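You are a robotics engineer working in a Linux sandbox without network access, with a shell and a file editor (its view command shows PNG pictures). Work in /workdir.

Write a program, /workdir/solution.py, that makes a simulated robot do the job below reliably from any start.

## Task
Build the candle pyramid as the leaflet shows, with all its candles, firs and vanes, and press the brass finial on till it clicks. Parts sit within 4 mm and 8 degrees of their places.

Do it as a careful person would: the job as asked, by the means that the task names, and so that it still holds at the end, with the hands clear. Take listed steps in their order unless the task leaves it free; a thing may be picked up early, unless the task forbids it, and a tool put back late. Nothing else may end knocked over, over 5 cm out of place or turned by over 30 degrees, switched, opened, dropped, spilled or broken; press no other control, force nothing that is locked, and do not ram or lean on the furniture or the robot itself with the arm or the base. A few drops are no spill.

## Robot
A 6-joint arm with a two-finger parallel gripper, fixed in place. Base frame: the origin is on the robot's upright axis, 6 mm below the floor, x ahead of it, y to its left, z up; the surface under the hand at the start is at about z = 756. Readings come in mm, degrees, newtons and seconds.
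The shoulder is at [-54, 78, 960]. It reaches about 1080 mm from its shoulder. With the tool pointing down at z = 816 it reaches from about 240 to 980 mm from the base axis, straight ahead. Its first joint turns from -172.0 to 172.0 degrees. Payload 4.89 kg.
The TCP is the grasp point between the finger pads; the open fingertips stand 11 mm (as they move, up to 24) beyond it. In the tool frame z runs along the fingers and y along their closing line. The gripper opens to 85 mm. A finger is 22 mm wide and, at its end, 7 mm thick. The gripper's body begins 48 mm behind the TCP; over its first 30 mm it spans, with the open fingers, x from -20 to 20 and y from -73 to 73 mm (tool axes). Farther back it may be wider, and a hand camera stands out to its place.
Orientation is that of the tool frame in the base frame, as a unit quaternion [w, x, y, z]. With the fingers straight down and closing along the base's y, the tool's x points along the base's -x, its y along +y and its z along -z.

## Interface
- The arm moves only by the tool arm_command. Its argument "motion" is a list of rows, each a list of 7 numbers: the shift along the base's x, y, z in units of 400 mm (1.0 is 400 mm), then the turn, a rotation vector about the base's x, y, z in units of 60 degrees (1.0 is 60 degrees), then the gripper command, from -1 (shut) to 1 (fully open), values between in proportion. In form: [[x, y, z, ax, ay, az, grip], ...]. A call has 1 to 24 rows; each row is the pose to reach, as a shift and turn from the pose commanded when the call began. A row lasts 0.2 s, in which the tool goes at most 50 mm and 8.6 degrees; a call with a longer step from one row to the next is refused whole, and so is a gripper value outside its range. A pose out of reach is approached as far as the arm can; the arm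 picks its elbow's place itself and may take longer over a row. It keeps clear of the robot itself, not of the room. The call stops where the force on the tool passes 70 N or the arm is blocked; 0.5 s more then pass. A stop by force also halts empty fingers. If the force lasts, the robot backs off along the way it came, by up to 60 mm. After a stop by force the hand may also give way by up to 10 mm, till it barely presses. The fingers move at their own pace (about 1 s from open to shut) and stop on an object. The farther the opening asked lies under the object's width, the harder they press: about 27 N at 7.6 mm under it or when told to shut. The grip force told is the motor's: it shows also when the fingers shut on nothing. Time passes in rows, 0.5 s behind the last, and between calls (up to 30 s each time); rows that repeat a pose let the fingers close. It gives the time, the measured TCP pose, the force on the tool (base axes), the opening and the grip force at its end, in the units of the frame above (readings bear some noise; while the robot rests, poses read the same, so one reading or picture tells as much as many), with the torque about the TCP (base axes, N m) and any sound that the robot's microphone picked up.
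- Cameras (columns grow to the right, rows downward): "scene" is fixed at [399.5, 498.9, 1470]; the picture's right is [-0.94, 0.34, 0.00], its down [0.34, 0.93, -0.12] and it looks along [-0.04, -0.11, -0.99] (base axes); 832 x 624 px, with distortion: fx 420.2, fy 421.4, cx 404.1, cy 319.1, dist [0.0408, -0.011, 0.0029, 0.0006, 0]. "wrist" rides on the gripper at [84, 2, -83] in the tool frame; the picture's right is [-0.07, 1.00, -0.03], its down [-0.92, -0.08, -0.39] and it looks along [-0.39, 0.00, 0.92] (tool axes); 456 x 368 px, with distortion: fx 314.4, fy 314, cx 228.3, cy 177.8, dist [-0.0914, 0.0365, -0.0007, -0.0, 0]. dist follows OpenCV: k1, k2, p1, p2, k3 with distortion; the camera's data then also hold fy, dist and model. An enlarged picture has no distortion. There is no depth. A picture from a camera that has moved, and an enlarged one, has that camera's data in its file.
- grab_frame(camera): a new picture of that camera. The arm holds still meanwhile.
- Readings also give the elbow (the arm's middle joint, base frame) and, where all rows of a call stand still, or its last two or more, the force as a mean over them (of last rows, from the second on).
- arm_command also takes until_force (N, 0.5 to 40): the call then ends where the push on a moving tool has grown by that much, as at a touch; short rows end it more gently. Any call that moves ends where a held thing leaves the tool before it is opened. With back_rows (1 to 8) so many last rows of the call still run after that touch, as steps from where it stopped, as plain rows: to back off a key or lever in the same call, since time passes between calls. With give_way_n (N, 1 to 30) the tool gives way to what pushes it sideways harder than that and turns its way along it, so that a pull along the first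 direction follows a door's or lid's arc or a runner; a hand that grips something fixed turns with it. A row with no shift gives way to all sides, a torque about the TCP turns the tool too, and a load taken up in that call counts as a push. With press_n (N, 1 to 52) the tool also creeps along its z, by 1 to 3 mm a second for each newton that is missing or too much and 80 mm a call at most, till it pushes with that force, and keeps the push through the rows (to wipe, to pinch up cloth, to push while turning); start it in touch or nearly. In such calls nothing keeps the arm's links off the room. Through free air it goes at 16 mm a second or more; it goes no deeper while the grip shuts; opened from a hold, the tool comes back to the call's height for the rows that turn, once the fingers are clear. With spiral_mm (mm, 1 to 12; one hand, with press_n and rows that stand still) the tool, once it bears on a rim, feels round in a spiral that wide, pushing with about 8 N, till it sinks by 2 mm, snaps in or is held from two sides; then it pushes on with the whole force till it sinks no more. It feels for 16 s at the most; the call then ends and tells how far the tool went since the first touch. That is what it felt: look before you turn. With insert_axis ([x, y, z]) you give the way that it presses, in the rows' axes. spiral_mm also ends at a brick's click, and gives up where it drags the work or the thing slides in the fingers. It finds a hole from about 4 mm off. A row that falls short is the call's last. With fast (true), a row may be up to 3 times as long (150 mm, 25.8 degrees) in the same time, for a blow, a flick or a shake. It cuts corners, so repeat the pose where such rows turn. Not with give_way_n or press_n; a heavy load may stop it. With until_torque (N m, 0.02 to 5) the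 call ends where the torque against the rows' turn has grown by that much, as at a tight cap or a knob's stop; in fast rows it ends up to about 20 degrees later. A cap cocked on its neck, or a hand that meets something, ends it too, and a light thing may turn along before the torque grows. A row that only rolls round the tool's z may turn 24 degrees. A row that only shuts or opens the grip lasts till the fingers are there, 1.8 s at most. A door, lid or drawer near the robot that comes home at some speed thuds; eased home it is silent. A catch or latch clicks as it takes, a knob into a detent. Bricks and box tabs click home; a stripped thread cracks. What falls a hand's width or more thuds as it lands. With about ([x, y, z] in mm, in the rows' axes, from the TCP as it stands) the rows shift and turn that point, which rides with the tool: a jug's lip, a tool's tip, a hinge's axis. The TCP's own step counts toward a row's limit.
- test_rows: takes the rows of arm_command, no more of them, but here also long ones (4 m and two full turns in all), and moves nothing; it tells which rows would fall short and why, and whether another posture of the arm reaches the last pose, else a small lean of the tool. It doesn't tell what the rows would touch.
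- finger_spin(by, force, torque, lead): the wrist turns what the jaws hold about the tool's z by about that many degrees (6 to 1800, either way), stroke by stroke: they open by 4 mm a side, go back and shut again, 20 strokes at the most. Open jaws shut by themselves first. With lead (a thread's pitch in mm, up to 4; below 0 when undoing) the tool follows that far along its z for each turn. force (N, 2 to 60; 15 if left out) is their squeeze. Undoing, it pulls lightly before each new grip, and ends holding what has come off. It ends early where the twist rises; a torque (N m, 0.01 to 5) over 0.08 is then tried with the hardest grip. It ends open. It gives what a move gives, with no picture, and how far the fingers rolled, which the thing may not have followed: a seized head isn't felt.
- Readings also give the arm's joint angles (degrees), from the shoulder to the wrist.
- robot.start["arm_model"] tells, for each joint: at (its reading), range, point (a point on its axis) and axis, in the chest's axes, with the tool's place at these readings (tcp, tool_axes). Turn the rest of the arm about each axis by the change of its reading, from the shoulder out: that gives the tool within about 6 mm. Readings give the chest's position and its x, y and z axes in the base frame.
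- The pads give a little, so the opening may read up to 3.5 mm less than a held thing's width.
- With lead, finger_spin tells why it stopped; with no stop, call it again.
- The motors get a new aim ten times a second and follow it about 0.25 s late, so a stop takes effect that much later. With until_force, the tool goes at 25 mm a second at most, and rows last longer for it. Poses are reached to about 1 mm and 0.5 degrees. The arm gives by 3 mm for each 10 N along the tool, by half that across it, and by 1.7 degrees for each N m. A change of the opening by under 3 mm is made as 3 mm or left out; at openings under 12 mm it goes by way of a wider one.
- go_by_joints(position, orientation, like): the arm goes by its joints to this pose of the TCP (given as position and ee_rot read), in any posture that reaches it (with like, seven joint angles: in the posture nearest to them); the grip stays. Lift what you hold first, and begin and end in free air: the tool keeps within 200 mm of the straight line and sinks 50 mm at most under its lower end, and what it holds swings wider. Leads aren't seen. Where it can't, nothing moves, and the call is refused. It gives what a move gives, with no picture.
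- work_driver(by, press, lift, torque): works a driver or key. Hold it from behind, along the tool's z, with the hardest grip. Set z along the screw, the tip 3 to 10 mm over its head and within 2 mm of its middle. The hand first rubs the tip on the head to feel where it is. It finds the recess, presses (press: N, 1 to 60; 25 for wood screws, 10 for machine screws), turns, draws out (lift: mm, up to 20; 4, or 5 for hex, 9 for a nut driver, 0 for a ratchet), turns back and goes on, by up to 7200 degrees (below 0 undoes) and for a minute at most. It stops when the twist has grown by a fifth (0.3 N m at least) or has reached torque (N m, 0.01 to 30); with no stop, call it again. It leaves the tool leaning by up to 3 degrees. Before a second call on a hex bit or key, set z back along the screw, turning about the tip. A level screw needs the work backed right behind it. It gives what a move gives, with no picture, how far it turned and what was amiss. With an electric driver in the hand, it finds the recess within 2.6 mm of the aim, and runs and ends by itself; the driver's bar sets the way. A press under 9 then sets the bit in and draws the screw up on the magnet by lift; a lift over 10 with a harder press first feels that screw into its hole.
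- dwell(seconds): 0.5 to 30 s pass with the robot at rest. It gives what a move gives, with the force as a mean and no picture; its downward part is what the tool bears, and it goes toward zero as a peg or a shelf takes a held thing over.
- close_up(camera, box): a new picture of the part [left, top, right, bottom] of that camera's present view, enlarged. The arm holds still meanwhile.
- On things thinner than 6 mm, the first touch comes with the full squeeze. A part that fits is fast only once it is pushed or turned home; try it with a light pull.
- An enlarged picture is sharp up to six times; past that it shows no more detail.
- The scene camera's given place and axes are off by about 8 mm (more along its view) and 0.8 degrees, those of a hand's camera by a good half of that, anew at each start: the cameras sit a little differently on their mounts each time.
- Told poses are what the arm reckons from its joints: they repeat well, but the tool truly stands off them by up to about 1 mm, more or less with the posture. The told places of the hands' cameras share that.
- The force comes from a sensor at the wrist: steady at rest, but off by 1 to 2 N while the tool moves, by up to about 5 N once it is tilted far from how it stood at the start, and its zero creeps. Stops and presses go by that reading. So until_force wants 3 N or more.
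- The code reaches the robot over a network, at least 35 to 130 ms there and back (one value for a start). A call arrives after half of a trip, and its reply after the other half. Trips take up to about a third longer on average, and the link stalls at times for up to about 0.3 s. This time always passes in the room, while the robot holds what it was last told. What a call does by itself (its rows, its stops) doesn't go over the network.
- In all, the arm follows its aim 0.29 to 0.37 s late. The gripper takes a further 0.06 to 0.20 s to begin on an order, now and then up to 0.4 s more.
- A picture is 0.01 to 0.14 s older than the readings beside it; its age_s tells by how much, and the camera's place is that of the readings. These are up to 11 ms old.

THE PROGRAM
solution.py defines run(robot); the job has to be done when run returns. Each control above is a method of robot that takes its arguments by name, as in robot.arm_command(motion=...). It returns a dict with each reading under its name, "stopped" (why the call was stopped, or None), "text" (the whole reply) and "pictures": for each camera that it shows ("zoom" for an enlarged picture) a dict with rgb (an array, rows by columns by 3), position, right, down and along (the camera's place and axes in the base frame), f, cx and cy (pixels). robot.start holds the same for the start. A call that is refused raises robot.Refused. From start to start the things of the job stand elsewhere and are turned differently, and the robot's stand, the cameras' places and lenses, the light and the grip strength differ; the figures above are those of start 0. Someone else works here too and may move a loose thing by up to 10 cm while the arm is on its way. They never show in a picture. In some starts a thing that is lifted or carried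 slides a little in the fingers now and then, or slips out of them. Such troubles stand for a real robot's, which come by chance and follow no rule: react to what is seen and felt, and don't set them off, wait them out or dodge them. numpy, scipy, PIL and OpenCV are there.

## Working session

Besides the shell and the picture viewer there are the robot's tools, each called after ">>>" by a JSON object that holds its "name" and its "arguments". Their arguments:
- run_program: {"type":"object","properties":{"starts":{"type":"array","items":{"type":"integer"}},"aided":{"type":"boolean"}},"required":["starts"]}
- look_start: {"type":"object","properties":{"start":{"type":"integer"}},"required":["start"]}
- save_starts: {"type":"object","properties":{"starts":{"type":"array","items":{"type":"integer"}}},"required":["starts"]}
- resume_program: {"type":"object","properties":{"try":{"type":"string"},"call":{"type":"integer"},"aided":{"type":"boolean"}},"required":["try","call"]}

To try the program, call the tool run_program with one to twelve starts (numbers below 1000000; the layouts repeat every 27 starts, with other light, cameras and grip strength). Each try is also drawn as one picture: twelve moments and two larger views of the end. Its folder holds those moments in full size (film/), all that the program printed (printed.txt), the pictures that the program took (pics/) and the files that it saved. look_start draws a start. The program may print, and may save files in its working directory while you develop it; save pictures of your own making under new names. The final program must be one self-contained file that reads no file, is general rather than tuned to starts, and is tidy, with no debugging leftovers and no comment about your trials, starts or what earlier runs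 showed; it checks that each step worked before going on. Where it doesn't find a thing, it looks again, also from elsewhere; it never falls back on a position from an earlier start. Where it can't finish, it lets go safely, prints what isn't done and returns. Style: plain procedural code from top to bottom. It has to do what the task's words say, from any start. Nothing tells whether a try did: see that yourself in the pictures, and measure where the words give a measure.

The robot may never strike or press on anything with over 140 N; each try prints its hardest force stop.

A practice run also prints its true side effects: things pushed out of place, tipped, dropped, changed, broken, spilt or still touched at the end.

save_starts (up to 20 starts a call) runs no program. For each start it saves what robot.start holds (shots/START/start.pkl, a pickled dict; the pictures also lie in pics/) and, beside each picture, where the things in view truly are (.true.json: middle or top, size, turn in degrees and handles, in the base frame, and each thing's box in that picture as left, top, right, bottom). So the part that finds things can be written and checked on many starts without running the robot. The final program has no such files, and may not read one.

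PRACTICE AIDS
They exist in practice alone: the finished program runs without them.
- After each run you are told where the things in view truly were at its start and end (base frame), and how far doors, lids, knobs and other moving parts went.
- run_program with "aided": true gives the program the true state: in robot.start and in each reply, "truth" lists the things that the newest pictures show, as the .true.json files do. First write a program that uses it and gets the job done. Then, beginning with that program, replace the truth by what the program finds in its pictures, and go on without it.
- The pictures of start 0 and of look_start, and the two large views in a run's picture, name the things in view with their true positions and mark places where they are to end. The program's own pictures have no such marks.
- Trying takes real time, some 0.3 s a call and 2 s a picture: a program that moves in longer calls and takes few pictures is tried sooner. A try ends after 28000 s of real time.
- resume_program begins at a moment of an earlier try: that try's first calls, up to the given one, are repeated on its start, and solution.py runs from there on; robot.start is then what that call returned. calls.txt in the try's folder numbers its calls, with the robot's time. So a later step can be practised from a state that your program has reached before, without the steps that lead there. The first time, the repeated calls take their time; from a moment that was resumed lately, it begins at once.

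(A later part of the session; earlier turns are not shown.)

```bash
cd /workdir; cat dev/hooks.py dev/t_plan.py dev/lib.py dev/ed.py dev/build.sh dev/v.py dev/top.py; ls dev; ls
```

```text
import pickle, time, os
np.set_printoptions(suppress=True, linewidth=200, precision=2)
DEV = dict(n=0, t0=time.time(), t=0, calls=0)
def log(*a):
    with open('log.txt', 'a') as f: print(f"[{DEV['t']:.0f}|{time.time()-DEV['t0']:.0f}|c{DEV['calls']}]", *a, file=f)
_print = print
def print(*a, **k):
    _print(*a, **k)
    if not k: log('PRINT', *a)
class Counting:
    def __init__(s, r): s.r = r; s.Refused = r.Refused; s.start = r.start
    def __getattr__(s, n):
        def f(**k):
            DEV['calls'] += 1; return getattr(s.r, n)(**k)
        return f
def log_reply(r, o, aim, touching):
    DEV['t'] = r['time']
    extra = {k: v for k, v in r.items() if k not in ('time','position','ee_rot','force','torque','grip_width','grasp_force','joint angles','elbow','chest position','chest axes','text','pictures','stopped','mean force','truth') and not k.startswith('joints allow') and 'as much as was asked' not in str(v)}
    if o or extra or r['stopped'] or touching and S['held']:
        log('  mv', o or '', np.array(r['position']), 'e', (S['tool'] - aim)[:3, 3].round(1), 'F', S['force'], 'T', r['torque'], 'w', r['grip_width'], (r['stopped'] or '')[:60], str(extra)[:400] if extra else '')
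def slim(v): return {k: v[k] for k in ('rgb','f','centre','eye','tool','width','distance','hand') if k in v}
def bare(t): return {k: v for k, v in t.items() if k not in ('shape', 'view')}
def dump(tag, **k):
    DEV['n'] += 1; os.makedirs('d', exist_ok=True)
    pickle.dump(dict(k, tag=tag, scale=S['scale'], ground=S['ground'], things=[bare(t) for t in S['things']]), open(f"d/{DEV['n']:03d}.pkl", 'wb')); return f"#{DEV['n']}"
def delta(a, b, R=np.eye(3)):
    return f"d{(middle_of(b)-middle_of(a))@R} r{(turn_between(a['pose'], b['pose'])@R).round(1)} s{b['support']:.2f}"+(f" g{b['gain']:.2f}" if 'gain' in b else '')
def log_fit(t, f, views):
    if len(views) == 1 and views[0]['f'] < 340 and f['merit'] > .3 and not t['built']: return
    log(dump('fit', views=[slim(v) for v in views], before=bare(t), found=bare(f)), 'fit', t['kind'], len(views), delta(t, f), f"m{f['merit']:.2f} n{f['shown']:.0f} tilt{angle_between(f['pose'][:3,2],Z):.1f} z{(f['pose'][2,3]-S['ground'][2,3])/S['scale']:.1f}")
def log_hold(t, firm, slid, f, views):
    R = S['tool'][:3, :3]
    log(dump('hold', views=[slim(v) for v in views], before=bare(t), found=bare(f)), 'hold', delta(t, firm, R), '| slid', delta(t, slid, R), '' if f['pose'] is firm['pose'] else 'SLID '+delta(t, f, R))
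def log_pic(t, tag):
    v = snap([t['pose'][:3, 3] if t['pose'][2, 2] > 0 else carry(t['pose'], 2*t['shape']['middle'])], {'crossbar': 90, 'hub': 45, 'turntable': 60}.get(t['kind'], 22))
    log(dump(tag, views=[slim(v)], found=bare(t), before=bare(t)), tag)
def log_search(kind, views):
    log(dump('search', views=[slim(v) for v in views]), 'search', kind, [(carry(inv(S['ground']), middle_of(t)).round(), round(t['merit'], 2)) for t in loose(kind)])
def log_plan(t, c):
    T = t['pose'] @ c['grasp']
    log('plan', t['kind'], carry(inv(S['ground']), middle_of(t)).round(), f"cost {c['cost']:.0f} w {c['width']:.1f} lean {angle_between(T[:3,2],-Z):.0f} seat {c.get('seat')} tip", carry(c['grasp'], Z*fingertip(c['width'])).round(1))
def log_state(kind):
    st = {k: v for k, v in S.items() if k not in ('robot', 'shapes', 'things', 'base', 'lost')}
    os.makedirs('st', exist_ok=True)
    pickle.dump(dict(st, things=[bare(t) for t in S['things']], lost=[bare(t) for t in S['lost']]), open(f"st/{DEV['calls']}.pkl", 'wb')); log('=====', kind)
def resumed(robot):
    S['robot'] = Counting(robot)
    if robot.start['time'] < 1: return False
    path = open('/workdir/dev/resume.txt').read().strip(); S.update(pickle.load(open(path, 'rb'))); make_shapes(S['scale'])
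    DEV['calls'] = int(os.path.basename(path)[:-4])
    for t in S['things'] + S['lost']: t['shape'] = S['shapes'][t['kind']]
    S['base'] = S['things'][0]; note(robot.start); S.setdefault('aim', S['tool']); return True
exec(open('/workdir/dev/lib.py').read())
def step(kind):
    if not loose(kind): return 'missing NONE,'
    for t in sorted(loose(kind), key=lambda part: (part.get("tries", 0), abs(part["pose"][2, 2]))):
        p=plan_part(t)
        if p: break
    t['tries']=t.get('tries',0)+1
    q=(not p or p['cost']>50 and kind not in ROUND) and plan_push(t)
    if q:
        m=q['mover']; m['pushes']=m.get('pushes',0)+1; m['pose']=q['result']; return f"({p and round(p['cost'])})PUSH[{m['kind'][:4]} g{q['gain']:.0f} l{q['length']} /{angle_between(q['start'][:3,2],-Z):.0f}],"
    if not p: return 'NONE,'
    l=angle_between((t['pose']@p['taken'])[:3,2],-Z)
    if 'spot' in p: t['pose']=p['spot']; t['pose']=shift(z=-over_ground(corners_of(t)).min())@t['pose']; t['laid']=True
    else: t.update(pose=seat_pose(kind,p['seat']),seat=p['seat'],built=True)
    return 'r'*('spot' in p)+f"{p['cost']:.0f}"+(f"/{l:.0f}" if l>7 else '')+','
def one(s):
    D=loads(s); S.update(dice=np.random.default_rng(0),setbacks=0,held=None); msg=f'{s}({s%27})'; t0=time.time()
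    for f in (grasps,hand_boxes,hand_corners): f.cache_clear()
    for kind in STEPS:
        if kind=='crossbar':
            msg+=' F:'
            for _ in range(3):
                if not finial_ready() and not msg.endswith('NONE,'): msg+=step('finial')
        msg+=' '+kind[:3]+':'
        for _ in range(STEPS[kind]+3):
            if loose(kind) and not msg.endswith('NONE,'): msg+=step(kind)
        for t in loose(kind): n=free_seats(kind)[0]; t.update(pose=seat_pose(kind,n),seat=n,built=True); msg+='!'
    print(msg+f' t{time.time()-t0:.0f}',flush=True)
if sys.argv[0].endswith('t_plan.py'): pmap(one,[int(a) for a in sys.argv[1:]] or range(108,135))
import glob,pickle,json,time,sys,os
for _f in sorted(glob.glob('/workdir/src/*.py')): exec(compile(open(_f).read(),_f,'exec'))
np.set_printoptions(suppress=True,linewidth=200,precision=2)
def load(start):
    D=pickle.load(open(sorted(glob.glob(f'/workdir/runs/*_start{start}/survey.pkl'))[-1],'rb')); S.clear(); S.update(D['S']); return D
def mont(ims,cols,w=456,out='/workdir/dev/a.png',names=None):
    ims=[cv2.resize(i,(w,int(i.shape[0]*w/i.shape[1])),interpolation=cv2.INTER_AREA) for i in ims]; h=max(i.shape[0] for i in ims)
    M=np.zeros((h*(-(-len(ims)//cols)),w*cols,3),np.uint8)
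    for k,i in enumerate(ims):
        i=np.ascontiguousarray(i); cv2.putText(i,str(names[k] if names else k),(3,12),0,0.42,(255,255,0),1,cv2.LINE_AA)
        M[h*(k//cols):h*(k//cols)+i.shape[0],w*(k%cols):w*(k%cols+1)]=i
    cv2.imwrite(out,M[...,::-1])
def loadc(start):
    """calibrated survey"""
    D=pickle.load(open(f'/workdir/cache/c{start}.pkl','rb')); S.clear(); S.update(D['S']); [v.update(distance=330) for v in D['V']+D['B']]; return D
def pmap(f,xs):
    import multiprocessing as mp
    cv2.setNumThreads(1)
    with mp.Pool(2) as p: return p.map(f,xs,1)
def overlay(view,things,around=(),k=2,crop=None):
    im=cv2.resize(view['rgb'],None,fx=k,fy=k,interpolation=cv2.INTER_CUBIC)
    for t in things:
        ch,tr=visible_edges(view,t,[a for a in around if a is not t],500)
        for p,w in zip(project(view,carry(t['pose'],t['shape']['points'][ch]))[0],tr):
            cv2.circle(im,tuple((((p+.5)*k-.5)*16).astype(int).tolist()),12,(0,255,0) if w==1 else (0,255,255),-1,cv2.LINE_AA,4)
    if crop is not None:
        p=project(view,corners_of(crop))[0]*k; c=(p.min(0)+p.max(0))/2; r=int(np.ptp(p,axis=0).max()*.6+8*k)
        im=cv2.getRectSubPix(im,(2*r,2*r),tuple(np.clip(c,0,np.array(im.shape[1::-1])-1).tolist()))
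    return im
shapes=make_shapes
def loads(start):
    D=loadc(start); S.update(pickle.load(open(f'/workdir/cache/s{start}.pkl','rb'))); return D
def best_views(V,t,n):
    ok=[v for v in V if in_picture(v,project(v,middle_of(t)[None])[0],20)[0] and not hidden(v,middle_of(t)[None],[])[0]]
    return sorted(ok,key=lambda v:norm(v['eye'][:3,3]-middle_of(t)))[:n]
def upto(s,kind):
    D=loads(s); S.update(dice=np.random.default_rng(0),setbacks=0,held=None)
    for f in (grasps,hand_boxes,hand_corners): f.cache_clear()
    for k in STEPS:
        if k==kind: break
        for n,t in enumerate(loose(k)): t.update(pose=seat_pose(k,n),seat=n,built=True)
    return D
def desc(g): T=g['tool']; return f"c{g['cost']:.0f} p{np.degrees(np.arcsin(T[0,2])):.0f} r{np.degrees(np.arctan2(T[1,2],-T[2,2])):.0f} tip{carry(T,Z*fingertip(g['width'])).round(1)} w{g['width']:.1f}"
def why(t,poses,G=None,n=4):
    pts=near_obstacles(t,poses); R=[]
    for g in G or grasps(t['kind']):
        T=poses@g['tool']; c=strain(T)
        for k in np.flatnonzero(c<np.inf):
            w=g['width']; cs=carry(T[k],np.vstack([hand_corners(round(w)),hand_corners(round(w+PLAY))])); gr=over_ground(cs).min()
            if gr<0: R.append((gr-1,gr,0,0,0,g,T[k])); continue
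            b=pts[pts[:,2]>cs[:,2].min()]
            a=min(gap(T[k],w,pts),gap(T[k],w+PLAY,pts)); room=min(gap(shift(*way_out(T[k])*r)@T[k],w+PLAY,b) for r in (0,12,28,50,80)) if a>0 else 0
            ag=arm_gap(T[k],b) if room>0 else 0
            R.append((min(gr,a,room,ag/10)+.01*min(gr,2),gr,a,room,ag,g,T[k]))
    print(' reachable',len(R))
    for r in sorted(R,key=lambda r:-r[0])[:n]: print('  ground %.1f gap %.1f room %.1f arm %.0f'%r[1:5],desc(r[5]),'lean %.0f'%angle_between(r[6][:3,2],-Z))
import re
def sub(f,a,b,n=1):
    p=f'/workdir/src/{f}.py' if '/' not in f else '/workdir/'+f; s=open(p).read(); assert s.count(a)>=1,(f,a); assert n==0 or s.count(a)==n,(f,a,s.count(a)); open(p,'w').write(s.replace(a,b))
def fn(f,name,text):
    """replace a whole top-level function"""
    p=f'/workdir/src/{f}.py'; s=open(p).read(); m=re.search(r'^def %s\(.*?(?=^\n\n\S|\n\n\Z|\Z)'%name,s,re.S|re.M); assert m,(f,name)
    e=m.end(); rest=s[e:].lstrip('\n'); t=text.strip('\n')
    open(p,'w').write(s[:m.start()]+(t+'\n\n\n' if t else '')+rest)
#!/bin/bash
# build.sh -> dev build with logging; build.sh final -> stripped build
cd /workdir
if [ "$1" = final ]; then cat src/*.py | grep -v '#DEV$'; else cat src/*.py dev/hooks.py "$@"; fi | python3 -c "import sys; sys.stdout.write(sys.stdin.read().rstrip()+'\n')" > solution.py; python3 -m py_compile solution.py && wc -l solution.py
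"""v.py RUN COLS WIDTH n[:view][r] ... -> dev/a.png ; r = raw"""
exec(open('/workdir/dev/lib.py').read())
def getd(run,n):
    d=pickle.load(open(glob.glob(f'/workdir/runs/{run}*/d/{int(n):03d}.pkl')[0],'rb'))
    if S.get('scale')!=d['scale']: make_shapes(d['scale'])
    for t in d['things']+[d[k] for k in ('before','found') if k in d]: t['shape']=S['shapes'][t['kind']]
    S.update(ground=d['ground'],things=d['things'],base=d['things'][0],lost=[],held=None)
    if 'found' in d:
        d['me']=min((t for t in d['things'] if t['kind']==d['found']['kind']),key=lambda t:abs(t['pose']-d['before']['pose']).sum()); d['around']=others(d['me'])
    if d['views']: S['mount']=inv(d['views'][0]['tool'])@d['views'][0]['eye']
    return d
if __name__=='__main__' and sys.argv[0].endswith('v.py'):
    run,cols,w=sys.argv[1],int(sys.argv[2]),int(sys.argv[3]); ims=[];nm=[]
    for a in sys.argv[4:]:
        if '_' in a: run=a; continue
        raw=a.endswith('r'); a=a.rstrip('r'); n,*k=a.split(':'); d=getd(run,n)
        for v in ([d['views'][int(k[0])]] if k else d['views']):
            T=[] if raw else [d['found']] if d['tag'] in('fit','hold') else d['things']
            ims.append(overlay(v,T,d.get('around',d['things'])+([d['me']] if 'me' in d and len(T)>1 else []))); nm.append(f"{n} {d['tag']}")
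    mont(ims,cols,w,names=nm)
"""top.py COLS start:kind ... -> top view diagram with reach rings"""
exec(open('/workdir/dev/lib.py').read())
def top(extra=(),k=1.0,hands=()):
    im=np.full((int(520*k),int(880*k),3),255,np.uint8); G=inv(S['ground'])
    px=lambda p:((carry(G,p)[...,:2]*[1,-1]+[440,300])*k).astype(np.int32)
    cv2.fillPoly(im,[px(carry(S['ground'],ring(oblong(-1,1,-1,1)*MAT*S['scale'],0)))],(200,215,240))
    for r,c in ((900,(0,160,0)),(950,(200,160,0)),(1000,(220,0,0)),(400,(0,160,0))):
        a=np.radians(np.arange(0,360,1)); cv2.polylines(im,[px(S['shoulder']+r*np.c_[np.cos(a),np.sin(a),0*a])],1,c,1,cv2.LINE_AA)
    col={'red':(220,0,0),'green':(0,140,0),'white':(235,235,235),'honey':(200,150,50),'pale':(230,210,150),'brass':(255,0,255),'brown':(130,90,70),'orange':(230,130,60)}
    for t in sorted(list(S['things'])+list(extra),key=lambda t:corners_of(t)[:,2].max()):
        h=cv2.convexHull(px(corners_of(t))); cv2.fillConvexPoly(im,h,col[PAINT[t['kind']]],cv2.LINE_AA); cv2.polylines(im,[h],1,(0,0,0),1,cv2.LINE_AA)
    for tool,w in hands:
        for (lo,hi),s in itertools.product(hand_boxes(round(w)),(1,-1)):
            cv2.polylines(im,[cv2.convexHull(px(carry(tool,np.array(list(itertools.product(*zip(lo,hi))))*[1,s,1])))],1,(0,0,255),1,cv2.LINE_AA)
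    return im
if sys.argv[0].endswith('top.py'):
    ims=[]
    for a in sys.argv[2:]:
        s,kind=a.split(':'); upto(int(s),kind); ims.append(top())
    mont(ims,int(sys.argv[1]),660,names=sys.argv[2:])
__pycache__
a.png
b.png
ba.py
build.sh
c.png
dims.py
ed.py
fy
gather.py
hooks.py
lib.py
mont.py
ortho.py
plan.out
rect.py
resume.txt
sheet.py
sheet_scene_0.png
sheet_scene_18.png
sheet_scene_9.png
sheet_wrist_0.png
sheet_wrist_12.png
sheet_wrist_24.png
show.py
t_base.py
t_cal.py
t_dims.py
t_dims2.py
t_hold.py
t_ins.py
t_mat.py
t_plan.py
t_search.py
t_view.py
top.py
v.py
x.py
__pycache__
cache
dev
pics
runs
shots
solution.py
src
start0
```

```bash
cd /workdir; kill 5452 5453 5450; sleep 2; cat /tmp/bash_jobs.1000/e8ce754265bf/stdout
```

```text
111(3) fir:46/24,10,10, sha:3, pil:5,5, F:r40/10,r39/50, cro:7, van:21/30,15,25/13,25,27,27, fin:9, t62
117(9) fir:10,10,10, sha:3, pil:5,5, F:r34/7,r42/35, cro:17/20, van:r41/23,19/32,11,25/14,26,27,r35/42,34/31, fin:9, t162
116(8) fir:17,11,11, sha:3, pil:5,5, F:r12,r42/35, cro:11/10, van:18/31,11,26,27,30/23,NONE,! fin:9, t457
126(18) fir:10,11,11, sha:7/10, pil:5,5, F:r17/24,r41/35, cro:(55)PUSH[cros g15 l63 /32],14/13, van:20/34,10,21,22,22,22, fin:8, t72
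127(19) fir:11,12,11, sha:2, pil:5,5, F:r41/49, cro:r46/12,6, van:18/31,15,26,27,30/23,30/23, fin:9, t42
```

```bash
cd /workdir; ls runs | tail -30; grep -h "PRINT" runs/01[2-9]*/log.txt | sed 's/^\[[^]]*\] //' | sort | uniq -c | sort -rn | head -40
```

```text
010_start117
010_start118
010_start119
010_start120
010_start121
010_start122
011_start123
011_start124
011_start125
011_start126
011_start127
011_start128
011_start129
011_start130
011_start131
011_start132
011_start133
011_start134
012_start113
012_start122
013_start122
014_start113
015_start135
015_start136
015_start138
015_start139
015_start144
015_start149
015_start153
015_start155
     14 PRINT Setback: the candle's seat is not where it was.
      9 PRINT Setback: the finial can't be taken where it is.
      8 PRINT Setback: a vane is not where it was.
      7 PRINT Setback: the vane sits too badly in the fingers to be placed.
      7 PRINT Setback: the vane can't be taken where it is.
      6 PRINT Trying again: no candle can be found and taken.
      6 PRINT Setback: the crossbar can't be taken where it is.
      5 PRINT Trying again: a vane is not where it was.
      4 PRINT Trying again: the vane is not in its place.
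      3 PRINT Trying again: the candle is not in its place.
      2 PRINT The pyramid is built.
      2 PRINT Setback: the vane is not in its place.
      2 PRINT Not done: vane, finial.
      2 PRINT Not done: candle, turntable, fir, shaft, pillar, crossbar, hub, vane, finial.
      1 PRINT Trying again: the vane sits too badly in the fingers to be placed.
      1 PRINT Setback: the fingers met something on the way to a candle.
      1 PRINT Setback: the candle is not in its place.
      1 PRINT Setback: the candle did not go in.
      1 PRINT Setback: a vane slipped out of the fingers.
      1 PRINT Setback: a turntable is not where it was.
      1 PRINT Setback: a candle is not where it was.
      1 PRINT Not done: the finial's click.
      1 PRINT Not done: fir, shaft, pillar, crossbar, hub, vane, finial.
      1 PRINT Not done: crossbar, hub, vane, finial.
      1 PRINT Not done: candle, turntable, fir, shaft, pillar, crossbar, hub, vane, finial
```

```bash
cd /workdir; cat dev/t_ins.py; python3 dev/t_ins.py candle 015 2>&1 | head -30 | cut -c1-220
```

```text
import re,sys,glob,numpy as np
kind=sys.argv[1]
for f in sorted(sum([glob.glob(f'/workdir/runs/{r}*/log.txt') for r in sys.argv[2:]],[])):
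    rows=[];base=None
    for l in open(f):
        m=re.search(r"mv (\S.*?)? ?\[([^\]]*)\] e \[([^\]]*)\] F \[([^\]]*)\] T \[([^\]]*)\]",l)
        if m:
            p,e,F=[np.array(m.group(k).split(),float) for k in (2,3,4)]
            if m.group(1): base=F; rows=[]
            else: rows.append((p[2],F-base if base is not None else F))
        m=re.search(r"insert (\w+) \[([^\]]*)\] got \[([^\]]*)\]",l)
        if m:
            if m.group(1)==kind and rows and not np.array(m.group(2).split(),float).any():
                g=float(m.group(3).split()[2]); z0=rows[-1][0]-g
                print(f.split('/')[-2],' '.join(f"{z-z0:.0f}:{F[2]:.1f}" for z,F in rows), '| lat %.1f'%max(np.hypot(*F[:2]) for z,F in rows))
            rows=[]
015_start135 13:-0.4 12:-0.3 11:1.6 9:2.4 8:2.9 6:4.2 6:4.4 4:5.3 2:5.2 1:4.8 -0:7.4 -0:7.2 | lat 1.4
015_start135 13:0.1 12:2.3 12:4.4 | lat 0.7
015_start135 13:-0.2 12:0.0 10:0.4 9:1.3 7:2.1 6:2.4 5:3.1 3:2.8 1:3.2 -0:3.2 -0:6.6 -0:8.8 | lat 1.1
015_start135 13:-0.2 11:1.2 11:3.0 10:4.3 | lat 1.3
015_start136 13:-0.4 12:-0.1 10:0.6 9:0.6 7:1.2 6:1.6 4:1.6 2:1.7 0:1.6 0:4.6 | lat 0.9
015_start136 13:0.5 11:1.0 10:1.7 8:2.0 7:3.0 5:3.5 4:3.6 2:3.2 1:3.9 -1:4.1 -1:6.5 -1:10.5 -1:10.6 -1:10.2 | lat 2.4
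015_start136 13:-0.3 11:0.2 10:0.1 8:0.3 6:1.0 5:1.7 4:1.5 2:1.4 0:1.7 -1:3.8 | lat 0.8
015_start136 13:0.7 12:0.9 10:2.0 8:1.5 7:1.9 5:2.6 3:2.5 2:2.5 0:3.0 0:5.1 | lat 1.0
015_start138 13:0.5 12:1.3 11:2.6 10:3.3 | lat 0.9
015_start138 13:-0.4 12:0.3 10:1.3 9:1.9 8:1.9 6:2.6 4:2.9 3:3.1 1:3.3 0:5.2 0:9.1 0:9.5 | lat 1.4
015_start138 13:0.5 12:0.4 10:1.4 8:2.0 7:2.4 6:2.4 4:3.2 2:2.5 0:3.0 -0:3.8 -0:6.6 -0:10.5 -0:10.6 -0:10.4 | lat 2.0
015_start138 14:0.1 12:0.9 10:1.7 9:2.1 8:2.7 6:3.6 5:3.9 3:3.8 1:4.1 0:5.1 0:8.9 | lat 1.1
015_start139 13:-0.2 11:0.3 10:0.0 8:0.7 6:0.6 5:1.0 3:0.9 2:1.0 -1:1.0 -1:3.6 | lat 0.4
015_start139 13:-0.3 12:-0.5 10:-0.6 8:-0.1 6:0.2 5:0.4 3:0.4 1:0.3 0:0.8 0:4.1 | lat 0.9
015_start139 13:0.0 11:-0.1 10:0.3 8:0.1 6:0.7 5:1.1 3:1.0 1:0.8 -0:1.0 -0:4.9 -0:4.7 | lat 1.4
015_start139 13:-0.2 12:-0.1 10:-0.1 8:0.0 7:0.5 5:0.6 3:0.5 2:0.1 0:1.4 0:4.2 | lat 1.1
015_start144 13:0.0 12:1.1 10:2.6 9:3.1 | lat 0.3
015_start144 14:0.2 12:0.8 10:1.3 9:1.8 7:2.5 6:2.8 4:3.1 2:3.1 0:3.2 0:5.7 0:7.9 | lat 1.1
015_start144 14:-0.5 12:0.5 10:1.8 9:2.1 8:2.7 6:3.6 5:4.2 3:4.6 2:4.6 -0:4.9 -0:7.1 -0:7.0 -0:10.1 -0:9.6 | lat 2.0
015_start144 13:-0.1 12:0.2 10:0.9 9:1.4 7:2.1 6:2.2 4:3.0 3:2.7 0:2.8 -0:4.8 | lat 0.5
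015_start149 13:-0.5 11:-0.4 10:0.2 9:1.1 7:1.1 5:1.9 4:1.9 3:1.8 1:1.7 -0:2.3 -0:6.4 -0:6.4 -0:6.1 | lat 1.8
015_start149 13:-0.1 11:0.4 10:0.6 8:0.8 7:1.2 6:1.9 4:2.2 3:2.6 1:2.7 -0:3.9 | lat 1.4
015_start149 12:0.1 12:-0.1 10:1.0 8:1.7 7:2.8 6:2.8 4:3.2 2:2.9 1:3.3 -1:4.4 -1:6.1 -1:10.4 -1:10.4 -1:10.0 | lat 2.0
015_start149 13:0.1 11:0.5 10:0.8 9:1.3 7:1.9 6:2.1 4:2.2 3:2.0 1:2.1 -1:2.9 -1:5.2 | lat 0.7
015_start153 14:-0.1 12:0.1 11:0.9 9:1.0 8:1.7 6:2.2 5:2.7 2:2.3 1:2.6 -0:3.7 | lat 0.9
015_start153 14:-0.1 12:0.0 12:2.7 11:5.7 | lat 1.1
015_start153 14:-0.9 12:-0.6 10:0.5 9:0.6 8:0.6 6:1.4 4:1.5 3:1.3 1:1.3 -0:1.7 -0:6.2 -0:6.0 -0:6.0 -0:6.0 | lat 1.9
015_start153 14:-0.7 12:-0.8 11:-0.8 9:0.2 8:0.5 6:0.7 4:0.8 3:0.7 1:0.4 -0:1.6 -0:5.3 | lat 1.1
015_start155 14:-0.3 12:-0.2 10:0.2 9:0.2 7:0.8 6:1.4 4:1.6 2:1.2 0:1.5 -0:3.7 | lat 1.1
015_start155 13:0.1 12:0.2 10:0.8 8:1.2 7:1.4 6:1.5 4:1.4 2:1.4 1:1.5 -0:4.1 | lat 0.7
```

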